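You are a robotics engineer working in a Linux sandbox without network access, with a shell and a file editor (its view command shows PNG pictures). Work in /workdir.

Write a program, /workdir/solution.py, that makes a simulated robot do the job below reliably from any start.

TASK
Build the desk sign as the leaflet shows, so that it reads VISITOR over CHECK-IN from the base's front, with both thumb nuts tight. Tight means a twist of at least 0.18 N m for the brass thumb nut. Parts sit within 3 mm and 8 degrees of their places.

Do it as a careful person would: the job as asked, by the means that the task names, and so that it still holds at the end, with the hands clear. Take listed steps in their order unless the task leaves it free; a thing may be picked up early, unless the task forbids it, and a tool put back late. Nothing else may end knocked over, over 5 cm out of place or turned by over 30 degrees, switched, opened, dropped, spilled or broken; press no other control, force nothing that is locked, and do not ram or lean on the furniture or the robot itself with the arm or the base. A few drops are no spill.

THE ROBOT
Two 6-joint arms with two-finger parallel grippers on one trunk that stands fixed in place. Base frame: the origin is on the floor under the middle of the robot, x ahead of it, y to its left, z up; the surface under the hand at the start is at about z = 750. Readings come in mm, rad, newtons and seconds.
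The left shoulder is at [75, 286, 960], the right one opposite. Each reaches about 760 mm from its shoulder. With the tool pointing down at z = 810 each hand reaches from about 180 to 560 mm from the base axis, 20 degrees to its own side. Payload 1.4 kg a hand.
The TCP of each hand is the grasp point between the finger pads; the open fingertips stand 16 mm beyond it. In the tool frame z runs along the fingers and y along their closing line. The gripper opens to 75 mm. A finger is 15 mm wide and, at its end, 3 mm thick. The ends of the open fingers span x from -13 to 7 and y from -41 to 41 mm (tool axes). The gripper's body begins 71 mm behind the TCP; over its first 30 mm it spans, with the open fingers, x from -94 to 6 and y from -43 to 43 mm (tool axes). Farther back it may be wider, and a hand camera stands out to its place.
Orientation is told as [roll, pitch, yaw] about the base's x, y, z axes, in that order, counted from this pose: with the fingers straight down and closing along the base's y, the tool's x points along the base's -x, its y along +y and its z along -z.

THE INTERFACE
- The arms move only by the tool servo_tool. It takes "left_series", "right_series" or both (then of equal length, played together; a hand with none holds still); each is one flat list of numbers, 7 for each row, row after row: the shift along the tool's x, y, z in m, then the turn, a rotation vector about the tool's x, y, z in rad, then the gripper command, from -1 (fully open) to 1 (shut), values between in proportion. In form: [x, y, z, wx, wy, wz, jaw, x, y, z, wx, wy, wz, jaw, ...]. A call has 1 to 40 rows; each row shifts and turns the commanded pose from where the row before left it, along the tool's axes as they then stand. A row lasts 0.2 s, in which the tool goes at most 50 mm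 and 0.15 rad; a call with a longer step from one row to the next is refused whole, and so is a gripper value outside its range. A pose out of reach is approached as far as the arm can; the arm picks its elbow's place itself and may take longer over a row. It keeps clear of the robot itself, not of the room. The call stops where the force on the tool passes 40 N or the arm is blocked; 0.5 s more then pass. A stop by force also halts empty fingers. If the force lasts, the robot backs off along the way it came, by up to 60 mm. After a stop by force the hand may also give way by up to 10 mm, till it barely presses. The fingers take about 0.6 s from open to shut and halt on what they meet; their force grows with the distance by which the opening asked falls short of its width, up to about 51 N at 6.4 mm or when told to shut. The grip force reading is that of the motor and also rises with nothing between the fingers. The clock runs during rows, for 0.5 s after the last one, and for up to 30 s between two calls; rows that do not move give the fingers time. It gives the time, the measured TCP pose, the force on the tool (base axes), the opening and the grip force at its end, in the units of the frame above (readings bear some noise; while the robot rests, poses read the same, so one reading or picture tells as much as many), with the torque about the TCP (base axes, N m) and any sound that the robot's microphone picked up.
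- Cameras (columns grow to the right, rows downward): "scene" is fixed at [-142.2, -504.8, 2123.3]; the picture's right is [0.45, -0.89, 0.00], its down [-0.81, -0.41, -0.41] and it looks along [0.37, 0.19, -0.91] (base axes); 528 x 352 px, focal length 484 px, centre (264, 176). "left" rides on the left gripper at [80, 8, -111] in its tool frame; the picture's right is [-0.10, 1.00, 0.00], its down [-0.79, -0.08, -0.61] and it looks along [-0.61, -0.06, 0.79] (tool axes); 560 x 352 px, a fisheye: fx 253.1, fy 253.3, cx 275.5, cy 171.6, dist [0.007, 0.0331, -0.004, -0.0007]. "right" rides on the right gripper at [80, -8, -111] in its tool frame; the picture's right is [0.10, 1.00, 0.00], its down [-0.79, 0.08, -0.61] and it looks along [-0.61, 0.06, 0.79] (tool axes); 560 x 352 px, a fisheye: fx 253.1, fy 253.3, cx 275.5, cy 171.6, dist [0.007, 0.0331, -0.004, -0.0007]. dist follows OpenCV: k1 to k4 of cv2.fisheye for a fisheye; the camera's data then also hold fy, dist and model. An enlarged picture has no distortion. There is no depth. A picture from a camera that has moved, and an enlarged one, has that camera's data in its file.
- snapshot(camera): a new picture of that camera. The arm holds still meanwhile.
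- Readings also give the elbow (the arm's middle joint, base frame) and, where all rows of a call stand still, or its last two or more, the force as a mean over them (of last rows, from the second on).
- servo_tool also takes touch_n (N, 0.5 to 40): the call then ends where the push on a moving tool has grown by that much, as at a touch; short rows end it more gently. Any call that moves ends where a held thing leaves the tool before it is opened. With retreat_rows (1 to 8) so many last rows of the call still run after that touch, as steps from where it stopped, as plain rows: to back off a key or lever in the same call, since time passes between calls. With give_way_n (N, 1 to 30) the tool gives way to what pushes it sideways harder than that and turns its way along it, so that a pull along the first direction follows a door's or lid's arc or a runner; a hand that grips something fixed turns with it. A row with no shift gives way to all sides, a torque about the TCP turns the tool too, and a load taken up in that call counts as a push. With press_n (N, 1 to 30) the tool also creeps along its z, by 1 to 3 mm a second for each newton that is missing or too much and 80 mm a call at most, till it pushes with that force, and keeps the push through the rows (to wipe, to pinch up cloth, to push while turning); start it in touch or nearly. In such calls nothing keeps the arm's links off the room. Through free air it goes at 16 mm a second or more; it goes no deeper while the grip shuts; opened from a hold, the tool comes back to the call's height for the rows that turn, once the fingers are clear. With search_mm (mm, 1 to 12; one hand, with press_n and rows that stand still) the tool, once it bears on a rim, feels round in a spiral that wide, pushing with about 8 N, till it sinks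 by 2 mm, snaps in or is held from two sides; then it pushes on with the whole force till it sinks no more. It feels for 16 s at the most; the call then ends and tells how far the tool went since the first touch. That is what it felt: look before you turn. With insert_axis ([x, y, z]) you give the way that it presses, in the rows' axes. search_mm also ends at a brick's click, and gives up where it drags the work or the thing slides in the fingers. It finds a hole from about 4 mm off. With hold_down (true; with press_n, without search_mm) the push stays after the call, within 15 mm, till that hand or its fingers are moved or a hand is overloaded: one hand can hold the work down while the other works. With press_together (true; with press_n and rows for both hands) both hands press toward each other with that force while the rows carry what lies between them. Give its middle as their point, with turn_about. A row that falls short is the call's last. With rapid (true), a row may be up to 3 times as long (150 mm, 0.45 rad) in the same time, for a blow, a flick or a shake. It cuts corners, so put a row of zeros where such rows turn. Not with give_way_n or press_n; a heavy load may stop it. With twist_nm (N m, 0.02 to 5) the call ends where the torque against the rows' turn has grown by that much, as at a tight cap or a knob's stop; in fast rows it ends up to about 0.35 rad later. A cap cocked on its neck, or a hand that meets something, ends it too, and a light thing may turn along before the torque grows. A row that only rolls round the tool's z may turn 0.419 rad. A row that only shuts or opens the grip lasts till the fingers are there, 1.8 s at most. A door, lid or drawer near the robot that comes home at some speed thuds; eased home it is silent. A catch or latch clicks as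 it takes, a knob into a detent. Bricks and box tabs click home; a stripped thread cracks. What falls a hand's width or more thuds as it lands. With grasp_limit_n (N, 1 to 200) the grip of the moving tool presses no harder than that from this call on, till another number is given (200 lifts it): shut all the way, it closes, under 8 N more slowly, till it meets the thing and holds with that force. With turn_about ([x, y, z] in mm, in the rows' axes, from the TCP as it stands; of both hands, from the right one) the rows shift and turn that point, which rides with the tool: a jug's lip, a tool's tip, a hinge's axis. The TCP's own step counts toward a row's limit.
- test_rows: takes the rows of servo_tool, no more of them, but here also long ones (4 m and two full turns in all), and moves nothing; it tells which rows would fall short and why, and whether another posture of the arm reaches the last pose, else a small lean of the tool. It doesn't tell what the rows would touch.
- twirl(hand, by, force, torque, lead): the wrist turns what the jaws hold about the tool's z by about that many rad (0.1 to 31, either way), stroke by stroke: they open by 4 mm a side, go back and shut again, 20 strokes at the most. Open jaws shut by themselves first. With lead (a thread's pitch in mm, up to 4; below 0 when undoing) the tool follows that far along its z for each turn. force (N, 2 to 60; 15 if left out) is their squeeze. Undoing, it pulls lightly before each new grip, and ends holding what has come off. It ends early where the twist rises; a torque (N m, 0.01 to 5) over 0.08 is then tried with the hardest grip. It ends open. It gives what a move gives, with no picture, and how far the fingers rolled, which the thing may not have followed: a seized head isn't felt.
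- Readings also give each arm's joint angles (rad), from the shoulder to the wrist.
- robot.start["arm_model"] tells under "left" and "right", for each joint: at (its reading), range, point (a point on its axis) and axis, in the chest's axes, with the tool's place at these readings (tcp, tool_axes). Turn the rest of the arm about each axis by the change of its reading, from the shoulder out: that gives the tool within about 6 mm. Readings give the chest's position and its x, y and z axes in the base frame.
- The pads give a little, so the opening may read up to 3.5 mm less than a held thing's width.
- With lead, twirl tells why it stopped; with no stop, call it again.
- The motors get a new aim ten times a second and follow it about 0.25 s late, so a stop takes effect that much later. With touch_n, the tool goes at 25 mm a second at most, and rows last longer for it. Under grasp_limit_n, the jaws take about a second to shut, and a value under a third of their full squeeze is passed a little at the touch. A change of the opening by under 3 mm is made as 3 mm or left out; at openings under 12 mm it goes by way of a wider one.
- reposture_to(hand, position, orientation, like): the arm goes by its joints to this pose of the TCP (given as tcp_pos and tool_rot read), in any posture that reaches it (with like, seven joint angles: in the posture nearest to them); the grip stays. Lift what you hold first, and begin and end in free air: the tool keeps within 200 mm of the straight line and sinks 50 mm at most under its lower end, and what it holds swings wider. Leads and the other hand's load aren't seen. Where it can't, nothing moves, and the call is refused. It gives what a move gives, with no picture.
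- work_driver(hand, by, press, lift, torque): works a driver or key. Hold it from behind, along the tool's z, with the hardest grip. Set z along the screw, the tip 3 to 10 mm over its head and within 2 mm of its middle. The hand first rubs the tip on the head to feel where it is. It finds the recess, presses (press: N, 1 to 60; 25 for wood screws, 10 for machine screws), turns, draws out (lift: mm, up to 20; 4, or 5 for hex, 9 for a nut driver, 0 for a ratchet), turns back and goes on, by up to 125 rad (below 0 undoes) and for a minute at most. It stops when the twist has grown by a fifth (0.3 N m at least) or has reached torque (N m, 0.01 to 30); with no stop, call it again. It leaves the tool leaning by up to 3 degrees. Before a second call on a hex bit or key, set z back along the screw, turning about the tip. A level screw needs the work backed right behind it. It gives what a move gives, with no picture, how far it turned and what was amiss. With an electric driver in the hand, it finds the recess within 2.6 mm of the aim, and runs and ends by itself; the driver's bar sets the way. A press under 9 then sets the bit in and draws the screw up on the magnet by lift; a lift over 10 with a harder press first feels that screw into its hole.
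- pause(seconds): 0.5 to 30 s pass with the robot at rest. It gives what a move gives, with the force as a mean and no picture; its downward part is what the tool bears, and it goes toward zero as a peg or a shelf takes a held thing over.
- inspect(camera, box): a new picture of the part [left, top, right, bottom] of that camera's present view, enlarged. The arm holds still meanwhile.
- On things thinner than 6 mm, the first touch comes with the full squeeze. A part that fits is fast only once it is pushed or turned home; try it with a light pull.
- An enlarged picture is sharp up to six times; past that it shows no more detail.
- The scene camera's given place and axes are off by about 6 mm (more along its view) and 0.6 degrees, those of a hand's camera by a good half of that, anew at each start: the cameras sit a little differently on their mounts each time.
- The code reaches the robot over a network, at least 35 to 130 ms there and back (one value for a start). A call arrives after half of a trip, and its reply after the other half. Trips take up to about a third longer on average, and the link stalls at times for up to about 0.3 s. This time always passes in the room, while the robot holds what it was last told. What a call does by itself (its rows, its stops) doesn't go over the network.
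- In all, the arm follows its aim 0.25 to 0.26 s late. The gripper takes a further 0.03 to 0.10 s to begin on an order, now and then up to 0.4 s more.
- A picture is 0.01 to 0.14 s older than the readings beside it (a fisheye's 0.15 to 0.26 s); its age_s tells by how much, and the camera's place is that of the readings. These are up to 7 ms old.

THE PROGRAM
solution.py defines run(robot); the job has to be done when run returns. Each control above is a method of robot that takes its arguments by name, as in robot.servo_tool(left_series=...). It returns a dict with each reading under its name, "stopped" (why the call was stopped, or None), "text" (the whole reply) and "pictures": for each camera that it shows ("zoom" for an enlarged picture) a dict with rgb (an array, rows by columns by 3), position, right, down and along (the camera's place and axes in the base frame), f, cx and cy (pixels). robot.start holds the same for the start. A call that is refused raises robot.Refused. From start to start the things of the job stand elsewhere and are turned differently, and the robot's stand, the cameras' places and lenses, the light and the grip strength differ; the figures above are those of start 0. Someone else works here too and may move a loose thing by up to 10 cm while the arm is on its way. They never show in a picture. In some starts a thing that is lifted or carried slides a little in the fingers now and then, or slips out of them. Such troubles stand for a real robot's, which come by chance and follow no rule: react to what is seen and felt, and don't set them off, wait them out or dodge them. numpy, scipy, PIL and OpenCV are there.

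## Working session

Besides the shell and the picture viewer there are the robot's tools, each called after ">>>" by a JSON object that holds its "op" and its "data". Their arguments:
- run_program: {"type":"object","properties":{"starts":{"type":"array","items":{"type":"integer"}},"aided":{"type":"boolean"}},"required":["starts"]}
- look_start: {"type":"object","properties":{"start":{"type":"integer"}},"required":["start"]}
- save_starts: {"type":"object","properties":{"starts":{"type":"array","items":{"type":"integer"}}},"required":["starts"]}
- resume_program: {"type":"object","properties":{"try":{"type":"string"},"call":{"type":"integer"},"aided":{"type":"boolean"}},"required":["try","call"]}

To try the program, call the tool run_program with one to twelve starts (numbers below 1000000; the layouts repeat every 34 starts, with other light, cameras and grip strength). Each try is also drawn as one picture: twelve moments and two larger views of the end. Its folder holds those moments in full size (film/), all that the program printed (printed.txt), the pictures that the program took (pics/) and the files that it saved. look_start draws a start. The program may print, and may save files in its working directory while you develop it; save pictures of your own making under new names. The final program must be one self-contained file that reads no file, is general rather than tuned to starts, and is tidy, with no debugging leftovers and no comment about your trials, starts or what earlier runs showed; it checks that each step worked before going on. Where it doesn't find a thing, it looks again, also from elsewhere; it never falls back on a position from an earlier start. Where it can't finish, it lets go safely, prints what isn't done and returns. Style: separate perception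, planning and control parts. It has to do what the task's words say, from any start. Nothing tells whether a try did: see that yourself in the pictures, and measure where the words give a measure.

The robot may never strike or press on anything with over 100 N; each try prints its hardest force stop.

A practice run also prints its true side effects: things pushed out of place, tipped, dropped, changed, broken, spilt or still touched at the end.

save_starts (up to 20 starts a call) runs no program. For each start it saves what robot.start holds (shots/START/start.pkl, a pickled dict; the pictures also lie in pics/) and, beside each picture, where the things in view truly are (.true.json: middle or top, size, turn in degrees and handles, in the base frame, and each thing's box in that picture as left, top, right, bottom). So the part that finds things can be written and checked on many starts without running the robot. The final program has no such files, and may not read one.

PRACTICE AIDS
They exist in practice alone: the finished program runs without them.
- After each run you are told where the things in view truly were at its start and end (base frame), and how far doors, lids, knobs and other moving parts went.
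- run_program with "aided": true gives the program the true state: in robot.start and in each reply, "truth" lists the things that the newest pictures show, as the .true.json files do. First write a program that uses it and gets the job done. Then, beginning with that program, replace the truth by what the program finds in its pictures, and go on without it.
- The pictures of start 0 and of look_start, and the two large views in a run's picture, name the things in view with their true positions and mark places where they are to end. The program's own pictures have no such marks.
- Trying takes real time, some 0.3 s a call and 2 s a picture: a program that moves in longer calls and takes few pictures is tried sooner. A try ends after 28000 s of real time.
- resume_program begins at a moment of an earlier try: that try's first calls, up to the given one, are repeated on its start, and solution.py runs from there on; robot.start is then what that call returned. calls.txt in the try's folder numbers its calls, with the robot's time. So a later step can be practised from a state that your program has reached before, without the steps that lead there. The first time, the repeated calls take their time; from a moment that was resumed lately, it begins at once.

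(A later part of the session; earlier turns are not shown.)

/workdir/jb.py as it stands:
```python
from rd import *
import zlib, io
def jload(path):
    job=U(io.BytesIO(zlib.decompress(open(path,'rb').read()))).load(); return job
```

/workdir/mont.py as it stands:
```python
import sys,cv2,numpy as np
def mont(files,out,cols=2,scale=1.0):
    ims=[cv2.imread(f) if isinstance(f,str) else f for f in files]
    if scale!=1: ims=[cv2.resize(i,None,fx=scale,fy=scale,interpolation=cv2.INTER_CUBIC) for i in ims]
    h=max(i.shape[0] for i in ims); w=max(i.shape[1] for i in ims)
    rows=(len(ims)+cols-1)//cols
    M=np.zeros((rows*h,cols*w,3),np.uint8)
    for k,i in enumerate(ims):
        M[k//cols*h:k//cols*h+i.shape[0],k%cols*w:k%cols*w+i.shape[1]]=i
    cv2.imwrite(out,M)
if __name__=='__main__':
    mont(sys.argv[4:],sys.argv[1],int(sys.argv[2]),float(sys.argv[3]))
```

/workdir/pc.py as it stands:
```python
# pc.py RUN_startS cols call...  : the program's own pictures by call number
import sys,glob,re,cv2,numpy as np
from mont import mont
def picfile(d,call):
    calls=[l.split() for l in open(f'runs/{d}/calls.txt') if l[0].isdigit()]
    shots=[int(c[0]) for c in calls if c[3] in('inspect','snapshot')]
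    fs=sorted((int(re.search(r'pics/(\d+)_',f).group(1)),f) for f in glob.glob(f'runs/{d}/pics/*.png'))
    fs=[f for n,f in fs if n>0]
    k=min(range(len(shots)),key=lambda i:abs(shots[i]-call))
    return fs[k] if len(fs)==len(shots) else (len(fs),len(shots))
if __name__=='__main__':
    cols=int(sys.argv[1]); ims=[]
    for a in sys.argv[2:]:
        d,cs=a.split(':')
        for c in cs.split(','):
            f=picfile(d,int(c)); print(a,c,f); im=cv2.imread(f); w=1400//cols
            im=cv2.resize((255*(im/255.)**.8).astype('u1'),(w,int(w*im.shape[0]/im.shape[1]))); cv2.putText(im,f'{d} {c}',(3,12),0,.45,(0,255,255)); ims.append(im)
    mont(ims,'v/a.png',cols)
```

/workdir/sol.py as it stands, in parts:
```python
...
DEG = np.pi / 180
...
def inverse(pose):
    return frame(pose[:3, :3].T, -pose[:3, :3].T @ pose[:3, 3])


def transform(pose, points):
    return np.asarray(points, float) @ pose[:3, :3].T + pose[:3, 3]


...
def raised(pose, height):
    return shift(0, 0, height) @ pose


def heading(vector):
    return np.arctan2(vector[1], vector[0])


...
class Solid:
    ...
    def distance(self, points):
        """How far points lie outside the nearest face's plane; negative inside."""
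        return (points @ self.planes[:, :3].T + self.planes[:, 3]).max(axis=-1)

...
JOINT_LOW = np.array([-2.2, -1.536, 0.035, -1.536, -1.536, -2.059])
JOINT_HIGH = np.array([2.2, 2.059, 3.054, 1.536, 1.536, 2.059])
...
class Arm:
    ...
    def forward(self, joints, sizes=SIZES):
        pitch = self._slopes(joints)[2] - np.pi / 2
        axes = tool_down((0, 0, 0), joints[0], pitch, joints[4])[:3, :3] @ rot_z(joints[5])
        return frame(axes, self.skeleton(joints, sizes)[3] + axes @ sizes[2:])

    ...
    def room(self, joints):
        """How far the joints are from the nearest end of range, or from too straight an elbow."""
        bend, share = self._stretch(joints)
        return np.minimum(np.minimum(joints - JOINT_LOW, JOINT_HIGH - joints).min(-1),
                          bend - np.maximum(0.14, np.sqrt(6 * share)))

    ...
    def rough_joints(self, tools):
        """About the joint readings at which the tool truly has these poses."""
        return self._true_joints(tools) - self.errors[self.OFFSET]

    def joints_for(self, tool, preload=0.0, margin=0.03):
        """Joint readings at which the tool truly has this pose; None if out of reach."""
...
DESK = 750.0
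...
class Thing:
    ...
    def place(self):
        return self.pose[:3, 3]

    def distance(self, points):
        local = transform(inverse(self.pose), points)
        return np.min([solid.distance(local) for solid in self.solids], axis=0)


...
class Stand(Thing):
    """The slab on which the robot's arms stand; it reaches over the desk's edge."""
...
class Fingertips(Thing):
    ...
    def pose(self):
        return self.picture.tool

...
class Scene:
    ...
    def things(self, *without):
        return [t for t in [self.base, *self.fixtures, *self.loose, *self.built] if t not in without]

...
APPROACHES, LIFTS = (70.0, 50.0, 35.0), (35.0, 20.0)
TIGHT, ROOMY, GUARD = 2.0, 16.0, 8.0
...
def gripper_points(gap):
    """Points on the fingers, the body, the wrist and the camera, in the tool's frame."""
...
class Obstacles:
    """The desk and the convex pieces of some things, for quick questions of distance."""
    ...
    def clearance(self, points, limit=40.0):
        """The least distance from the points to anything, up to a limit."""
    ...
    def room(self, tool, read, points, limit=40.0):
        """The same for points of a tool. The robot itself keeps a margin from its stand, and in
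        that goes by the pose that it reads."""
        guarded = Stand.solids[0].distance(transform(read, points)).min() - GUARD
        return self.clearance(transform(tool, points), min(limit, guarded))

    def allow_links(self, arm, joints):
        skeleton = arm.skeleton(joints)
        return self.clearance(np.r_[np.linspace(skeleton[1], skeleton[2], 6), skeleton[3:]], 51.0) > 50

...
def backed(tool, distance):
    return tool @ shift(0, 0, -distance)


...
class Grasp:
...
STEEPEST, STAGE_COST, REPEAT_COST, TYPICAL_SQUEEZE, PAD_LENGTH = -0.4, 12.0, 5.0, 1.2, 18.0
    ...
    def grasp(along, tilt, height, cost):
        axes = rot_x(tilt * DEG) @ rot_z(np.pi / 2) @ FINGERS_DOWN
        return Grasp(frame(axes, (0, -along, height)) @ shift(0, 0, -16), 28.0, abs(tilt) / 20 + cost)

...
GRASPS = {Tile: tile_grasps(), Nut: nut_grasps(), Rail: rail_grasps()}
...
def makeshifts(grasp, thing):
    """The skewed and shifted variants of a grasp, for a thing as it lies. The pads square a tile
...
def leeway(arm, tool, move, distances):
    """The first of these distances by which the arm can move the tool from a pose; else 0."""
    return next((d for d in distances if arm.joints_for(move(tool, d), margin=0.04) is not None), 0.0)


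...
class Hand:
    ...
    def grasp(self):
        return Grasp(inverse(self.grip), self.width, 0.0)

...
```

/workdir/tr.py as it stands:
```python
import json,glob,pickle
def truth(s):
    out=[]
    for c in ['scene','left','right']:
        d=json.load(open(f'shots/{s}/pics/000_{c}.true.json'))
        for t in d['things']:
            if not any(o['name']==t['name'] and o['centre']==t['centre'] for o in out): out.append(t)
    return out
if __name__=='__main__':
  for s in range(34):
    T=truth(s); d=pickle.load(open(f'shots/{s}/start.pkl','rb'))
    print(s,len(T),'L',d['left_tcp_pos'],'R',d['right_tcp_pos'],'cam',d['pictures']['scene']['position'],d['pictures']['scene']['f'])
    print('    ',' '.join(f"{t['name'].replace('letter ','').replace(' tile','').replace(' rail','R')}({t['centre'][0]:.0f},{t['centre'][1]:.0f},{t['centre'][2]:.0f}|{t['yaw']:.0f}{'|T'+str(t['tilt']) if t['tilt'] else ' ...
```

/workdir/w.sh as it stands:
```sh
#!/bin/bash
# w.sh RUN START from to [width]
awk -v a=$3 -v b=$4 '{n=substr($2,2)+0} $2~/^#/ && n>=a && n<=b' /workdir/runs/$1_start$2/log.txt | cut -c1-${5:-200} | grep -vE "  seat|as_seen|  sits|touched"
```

View /workdir/runs/041_start97/film.png

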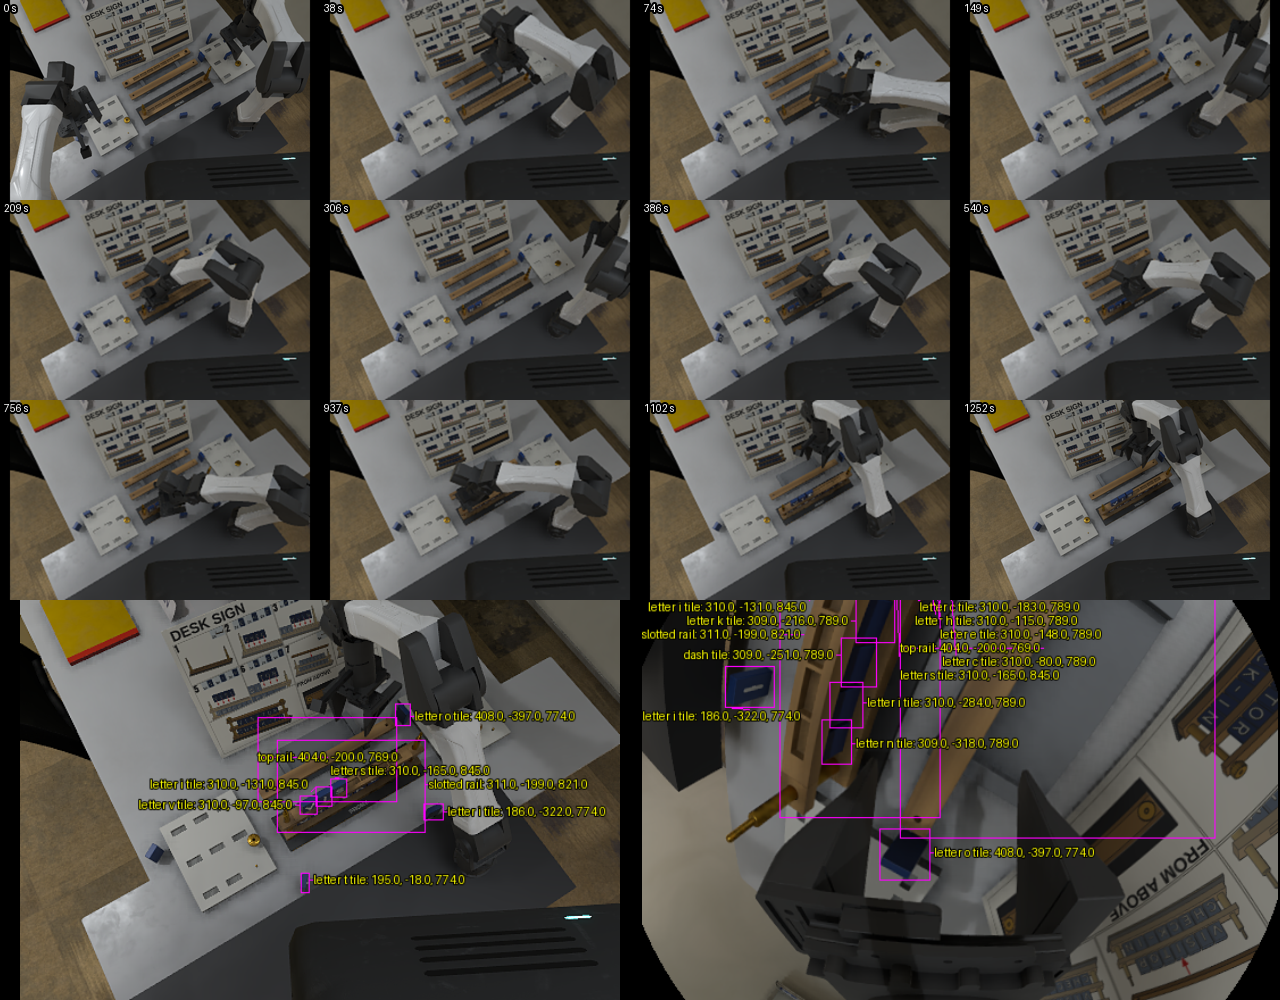

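```bash
cd /workdir; cat > q45.py <<'EOF'
from jb import *
from sol import *
from collections import Counter
def why(arm, tool, grasp, obstacles, things, needed=TIGHT):
    if tool[2,2]>STEEPEST: return 'flat',-9
    raw=arm.rough_joints(tool)
    if np.isnan(raw).any(): return 'far',-9
    joints = arm.joints_for(tool, margin=0.02 + 0.015 * needed)
    if joints is None: 
        k=np.minimum(raw - JOINT_LOW, JOINT_HIGH - raw).argmin(); return f'joint{k}' if np.minimum(raw - JOINT_LOW, JOINT_HIGH - raw).min()<.06 else 'bend', arm.room(raw)
    opened, closed = gripper_points(grasp.gap), gripper_points(round(grasp.width))
    reading = arm.forward(joints) @ inverse(tool)
    def hit(way,pts):
        P=transform(way,pts); c={type(t).__name__:Obstacles([t]).clearance(P+0) for t in things}; c['desk']=P[:,2].min()-DESK-1e-6
        c['guard']=Stand.solids[0].distance(transform(reading@way, pts)).min() - GUARD
        k=min(c,key=c.get); return k,c[k]
    k,c=hit(tool,opened)
    if c<=needed: return 'at '+k,c
    if not obstacles.allow_links(arm, joints): return 'links',0
    back, lift = leeway(arm, tool, backed, APPROACHES), leeway(arm, tool, raised, LIFTS)
    if not back: return 'noback',c
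    if not lift: return 'nolift',c
    for n,(way, points) in enumerate([*((backed(tool, share * back), opened) for share in (0.2, 0.45, 0.7, 1)), *((raised(tool, share * lift), closed) for share in (0, 0.5, 1))]):
        k,c2=hit(way,points); c=min(c,c2)
        if c2<=needed: return ('back ' if n<4 else 'lift ')+k,c2
    return 'OK',c
def study(job,thing,sides=('right',),mk=True,top=3):
    sc=job.scene; things=[t for t in sc.things(thing) if t.distance(thing.place)<200]; ob=Obstacles(sc.things(thing)); R={}
    for side in sides:
        arm=job.hands[side].arm
        for g0 in GRASPS[type(thing)]:
            for g in [g0]+(makeshifts(g0,thing) if mk else []):
                for al in thing.aliases:
                    tool=thing.pose@al@g.entry
                    if tool[2,2]>STEEPEST: continue
                    w,c=why(arm,tool,g,ob,things); R.setdefault(w,[]).append((c,side,g,tool))
    for w,L in sorted(R.items()):
        L.sort(key=lambda r:-r[0]); print(w,len(L))
        for c,side,g,tool in L[:top]: print(f'     {c:.2f} {side} w{g.width:.0f} z{tool[:3,2].round(2)} x{tool[:3,0].round(2)} tip{(transform(tool,(0,0,16))-thing.place).round()} c{g.cost:.1f}', job.hands[side].arm.rough_joints(tool).round(2))
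if __name__=='__main__':
    job=jload(sys.argv[1]); p=np.array(list(map(float,sys.argv[2:4])))
    t=min(job.scene.loose,key=lambda t:np.linalg.norm(t.place[:2]-p)); print(t.pose.round(2), job.scene.stand.pose[:3,3].round(1), heading(job.scene.stand.pose[:3,0])/DEG, job.hands['right'].arm.zeroing)
    study(job,t,top=2)
EOF
ls runs/041_start97/job05* | tail -3; python q45.py runs/041_start97/job0535.pkl 186 -322
```

```text
runs/041_start97/job0588.pkl
runs/041_start97/job0590.pkl
runs/041_start97/job0599.pkl
[[  -1.     -0.09   -0.    186.67]
 [   0.09   -1.      0.   -321.61]
 [  -0.      0.      1.    774.  ]
 [   0.      0.      0.      1.  ]] [ 3.4  1.2 -0. ] 0.1059030602036976 [-4.74  0.98 -5.96]
at Base 125
     -2.20 right w12 z[-0.35 -0.54 -0.77] x[-0.42 -0.64  0.64] tip[ 2.  3. -8.] c6.6 [ 0.46  0.65  2.32  0.82 -0.35 -0.37]
     -2.62 right w12 z[-0.35 -0.54 -0.77] x[-0.42 -0.64  0.64] tip[ -0.  -0. -14.] c6.1 [ 0.45  0.67  2.34  0.78 -0.35 -0.38]
at Rail 98
     -2.64 right w12 z[-0.27 -0.42 -0.87] x[-0.47 -0.73  0.5 ] tip[ 5.  8. 16.] c7.6 [ 0.42  0.39  2.42  0.81 -0.29 -0.46]
     -2.66 right w12 z[-0.35 -0.54 -0.77] x[-0.42 -0.64  0.64] tip[ 5.  7. -2.] c8.1 [ 0.47  0.64  2.3   0.85 -0.34 -0.36]
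at Stand 72
     -5.43 right w32 z[-0.16 -0.07 -0.98] x[-0.91 -0.38  0.17] tip[ 2.  1. 15.] c10.1 [ 0.04  0.1   2.56  0.67 -0.08 -0.3 ]
     -6.21 right w32 z[-0.16 -0.07 -0.98] x[-0.91 -0.38  0.17] tip[1. 0. 7.] c8.6 [ 0.04  0.13  2.58  0.63 -0.08 -0.3 ]
at Tile 2
     -3.41 right w12 z[-0.42 -0.64 -0.64] x[-0.35 -0.54  0.77] tip[ 3.  5. 18.] c8.1 [ 0.5   0.74  2.2   1.04 -0.39 -0.28]
     -5.29 right w12 z[-0.42 -0.64 -0.64] x[-0.35 -0.54  0.77] tip[ 0.  0. 13.] c6.6 [ 0.49  0.75  2.22  1.   -0.4  -0.29]
at Tray 3
     -3.68 right w12 z[-0.3   0.71 -0.64] x[-0.25  0.59  0.77] tip[ 3. -7.  6.] c7.6 [-0.74  0.81  2.12  1.06  0.29  0.35]
     -5.30 right w12 z[-0.34  0.8  -0.5 ] x[-0.19  0.46  0.87] tip[ 3. -6. 17.] c8.1 [-0.76  0.95  2.01  1.22  0.32  0.28]
at desk 206
     -2.50 right w12 z[-0.28 -0.82 -0.5 ] x[-0.16 -0.47  0.87] tip[ 2.  6. 17.] c5.3 [ 0.68  0.88  2.18  1.07 -0.49 -0.26]
     -5.68 right w12 z[-0.3   0.71 -0.64] x[-0.25  0.59  0.77] tip[ 3. -7. -7.] c8.1 [-0.74  0.86  2.11  1.02  0.29  0.35]
at guard 1068
     -1.25 right w12 z[-0.28 -0.82 -0.5 ] x[-0.16 -0.47  0.87] tip[ 1.  3. 21.] c7.4 [ 0.67  0.86  2.2   1.06 -0.5  -0.26]
     -2.12 right w12 z[-0.28 -0.82 -0.5 ] x[-0.16 -0.47  0.87] tip[ 0.  0. 19.] c5.9 [ 0.66  0.86  2.21  1.05 -0.51 -0.27]
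far 6
     -9.00 right w32 z[ 0.47 -0.16 -0.87] x[ 0.82 -0.28  0.5 ] tip[  6.  -2. -23.] c5.8 [ 0.87   nan   nan   nan -0.49 -1.93]
     -9.00 right w32 z[ 0.51  0.08 -0.86] x[ 0.86 -0.15  0.5 ] tip[  6.   3. -23.] c4.6 [-1.29   nan   nan   nan  0.5   2.06]
joint0 117
     0.02 right w32 z[ 0.76  0.12 -0.64] x[0.64 0.1  0.77] tip[ 1.  0. -1.] c7.3 [-2.18  0.75  3.03  0.04  0.55  0.66]
     0.02 right w32 z[ 0.76  0.12 -0.64] x[0.64 0.1  0.77] tip[  1.   0. -14.] c7.8 [-2.18  0.87  3.01 -0.05  0.55  0.66]
joint1 46
     -0.23 right w30 z[ 0.5  -0.04 -0.87] x[ 0.86 -0.08  0.5 ] tip[-1.  0.  2.] c2.5 [-1.36 -1.77  3.26  1.5   0.46  1.97]
     -0.25 right w32 z[ 0.49 -0.16 -0.86] x[ 0.87 -0.01  0.5 ] tip[3. 1. 9.] c5.1 [ 0.86 -1.79  3.24  1.49 -0.5  -2.23]
joint2 333
     0.05 right w32 z[ 0.64 -0.42 -0.64] x[ 0.54 -0.35  0.77] tip[ 1. -1. -1.] c10.1 [ 1.69  0.71  3.    0.08 -0.63 -0.61]
     0.05 right w30 z[ 0.34 -0.03 -0.94] x[-0.94  0.08 -0.34] tip[-0.  0.  1.] c1.0 [-0.19 -0.5   3.01  0.32  0.01 -0.04]
joint3 2
     -2.47 right w32 z[ 0.49 -0.16 -0.86] x[ 0.87 -0.01  0.5 ] tip[  6.  -4. -23.] c4.6 [ 0.4   3.49  3.25 -4.   -0.36 -2.7 ]
     -2.78 right w32 z[ 0.75 -0.16 -0.64] x[-0.65 -0.05 -0.76] tip[  1.  -3. -20.] c7.2 [ 0.2   3.44  3.2  -4.32 -0.33  0.15]
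joint5 1016
     0.05 right w12 z[ 0.08 -0.51 -0.86] x[ 0.15  0.86 -0.5 ] tip[-1. -6.  3.] c2.1 [ 0.24 -0.29  2.92  0.6  -0.55  2.01]
     0.05 right w12 z[-0.07  0.16 -0.98] x[ 0.38 -0.91 -0.17] tip[ 0. -0.  0.] c5.6 [-0.09 -0.23  2.85  0.64  0.13 -2.01]
```

```bash
cd /workdir; ./w.sh 041 95 820 1063 230 | grep -v "REPLY\|  seat\|  turn\|STEP\|now \[\| search"| head -50; grep -a -o '"name": "brass thumb nut"[^}]*' shots/27/pics/*scene*.true.json 2>/dev/null | head -3
```

```text
 1840.1 #876  tighten 0.05
 1862.9 #888  tight True
 1870.8 #893   rise Nut@[ 309 -403  887] 0.5 fit 0.77
 1882.2 #899   study Nut@[301 -66 764] [297.8 -71.2 761.8] z[-0.62  0.19  0.76] yaw111 -> [301.5 -66.4 764.1] z[-0.66  0.   -0.75] yaw40 fit 0.57
 1882.2 #899 TROUBLE there is no way to take a thumb nut Nut@[301 -66 764] < advance fetch start_nut work run <module>
 1932.4 #916   study Nut@[297 -66 761] [299.4 -66.5 758. ] z[-0. -0.  1.] yaw-3 -> [297.3 -66.  761.1] z[-0.28  0.   -0.96] yaw88 fit 0.87
 1932.4 #916 TROUBLE there is no way to take a thumb nut Nut@[297 -66 761] < advance fetch start_nut work run <module>
 1981.2 #933   study Nut@[300 -65 764] [298.5 -66.7 758. ] z[-0. -0.  1.] yaw7 -> [300.2 -64.9 764.4] z[-0.72  0.   -0.69] yaw47 fit 0.57
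 1981.2 #933 TROUBLE there is no way to take a thumb nut Nut@[300 -65 764] < advance fetch start_nut work run <module>
 2033.8 #950   study Nut@[297 -66 761] [298.7 -69.1 760.5] z[-0.37  0.11  0.92] yaw103 -> [297.1 -65.9 761.1] z[-0.28  0.   -0.96] yaw87 fit 0.86
 2033.8 #950 TROUBLE there is no way to take a thumb nut Nut@[297 -66 761] < advance fetch start_nut work run <module>
 2080.6 #967   study Nut@[299 -65 764] [299.3 -63.8 762.7] z[-1.    0.07 -0.03] yaw-89 -> [298.7 -64.5 764.5] z[-0.75  0.   -0.66] yaw91 fit 0.60
 2080.6 #967  pick right Nut@[299 -65 764] [298.7 -64.5 764.5] z[ 0.72 -0.19 -0.66] yaw-111 w25 z[-0.64  0.    0.77] tip[-2.  0.  5.] c1.0
 2090.5 #969   confirm Nut@[297 -65 765] fit 0.57 [ 0.  -0.  -0.9 -1.9 -0.9  0.3] OK 1
 2104.0 #977    trim 6.7 (1.2,)
 2104.0 #977 TROUBLE the fingers don't get around a thumb nut None < pick handle advance fetch start_nut
 2140.6 #994   study Nut@[298 -67 761] [299.1 -66.7 758. ] z[ 0. -0.  1.] yaw1 -> [298.3 -66.6 761.4] z[-0.3   0.   -0.95] yaw90 fit 0.80
 2140.6 #994 TROUBLE there is no way to take a thumb nut Nut@[298 -67 761] < advance fetch start_nut work run <module>
 2187.7 #1011   study Nut@[297 -65 764] [299.2 -66.2 758. ] z[-0. -0.  1.] yaw12 -> [296.8 -65.5 764. ] z[-0.64  0.   -0.76] yaw131 fit 0.56
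 2187.7 #1011 TROUBLE there is no way to take a thumb nut Nut@[297 -65 764] < advance fetch start_nut work run <module>
 2234.5 #1028   study Nut@[299 -64 764] [299.4 -68.1 761. ] z[-0.49  0.2   0.85] yaw108 -> [299.1 -64.4 764.5] z[-0.74  0.   -0.67] yaw91 fit 0.61
 2234.5 #1028  pick right Nut@[299 -64 764] [299.1 -64.4 764.5] z[ 0.72  0.19 -0.67] yaw-67 w25 z[-0.64  0.    0.77] tip[-2.  0.  5.] c1.0
 2245.2 #1030   confirm Nut@[299 -64 764] fit 0.40 [0. 0. 0. 0. 0. 0.] NOT THERE 1
 2250.8 #1034   confirm Nut@[299 -65 764] fit 0.67 [-0.   0.  -4.1 -0.3 -0.5 -0.4] OK 2
 2265.1 #1042 TROUBLE a thumb nut is not seen in the hand None < find_in_hand _fih find_held pick handle advance fetch
 2307.5 #1063   study Nut@[300 -65 761] [300.8 -62.4 763.4] z[-0.98 -0.14 -0.11] yaw-91 -> [299.6 -64.5 761. ] z[-0.27  0.   -0.96] yaw89 fit 0.83
 2307.5 #1063 TROUBLE there is no way to take a thumb nut Nut@[300 -65 761] < advance fetch start_nut work run <module>
```

```bash
cd /workdir; grep "Nut" runs/041_start95/log.txt | head -4 | cut -c1-200; python pc.py 3 041_start95:895,897,899,912,914,916 >/dev/null; python -c "
from tr import truth
for t in truth(27):
    if 'nut' in t['name'] or 'base' in t['name'] or 'rack' in t['name']: print(t)
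" | cut -c1-250
```

```text
   Nut [ 273.6 -483.2  770.5] z[ 0. -0.  1.] yaw14
   Nut [297.8 -71.2 761.8] z[-0.62  0.19  0.76] yaw111
 1511.9 #762   study Nut@[ 275 -484  770] [ 273.6 -483.2  770.5] z[ 0. -0.  1.] yaw14 -> [ 274.7 -483.9  770. ] z[-0. -0.  1.] yaw14 fit 0.84
 1511.9 #762  pick right Nut@[ 275 -484  770] [ 274.7 -483.9  770. ] z[-0. -0.  1.] yaw-1 w25 z[ 0.  0. -1.] tip[ 0.  0. -4.] c0.0
```

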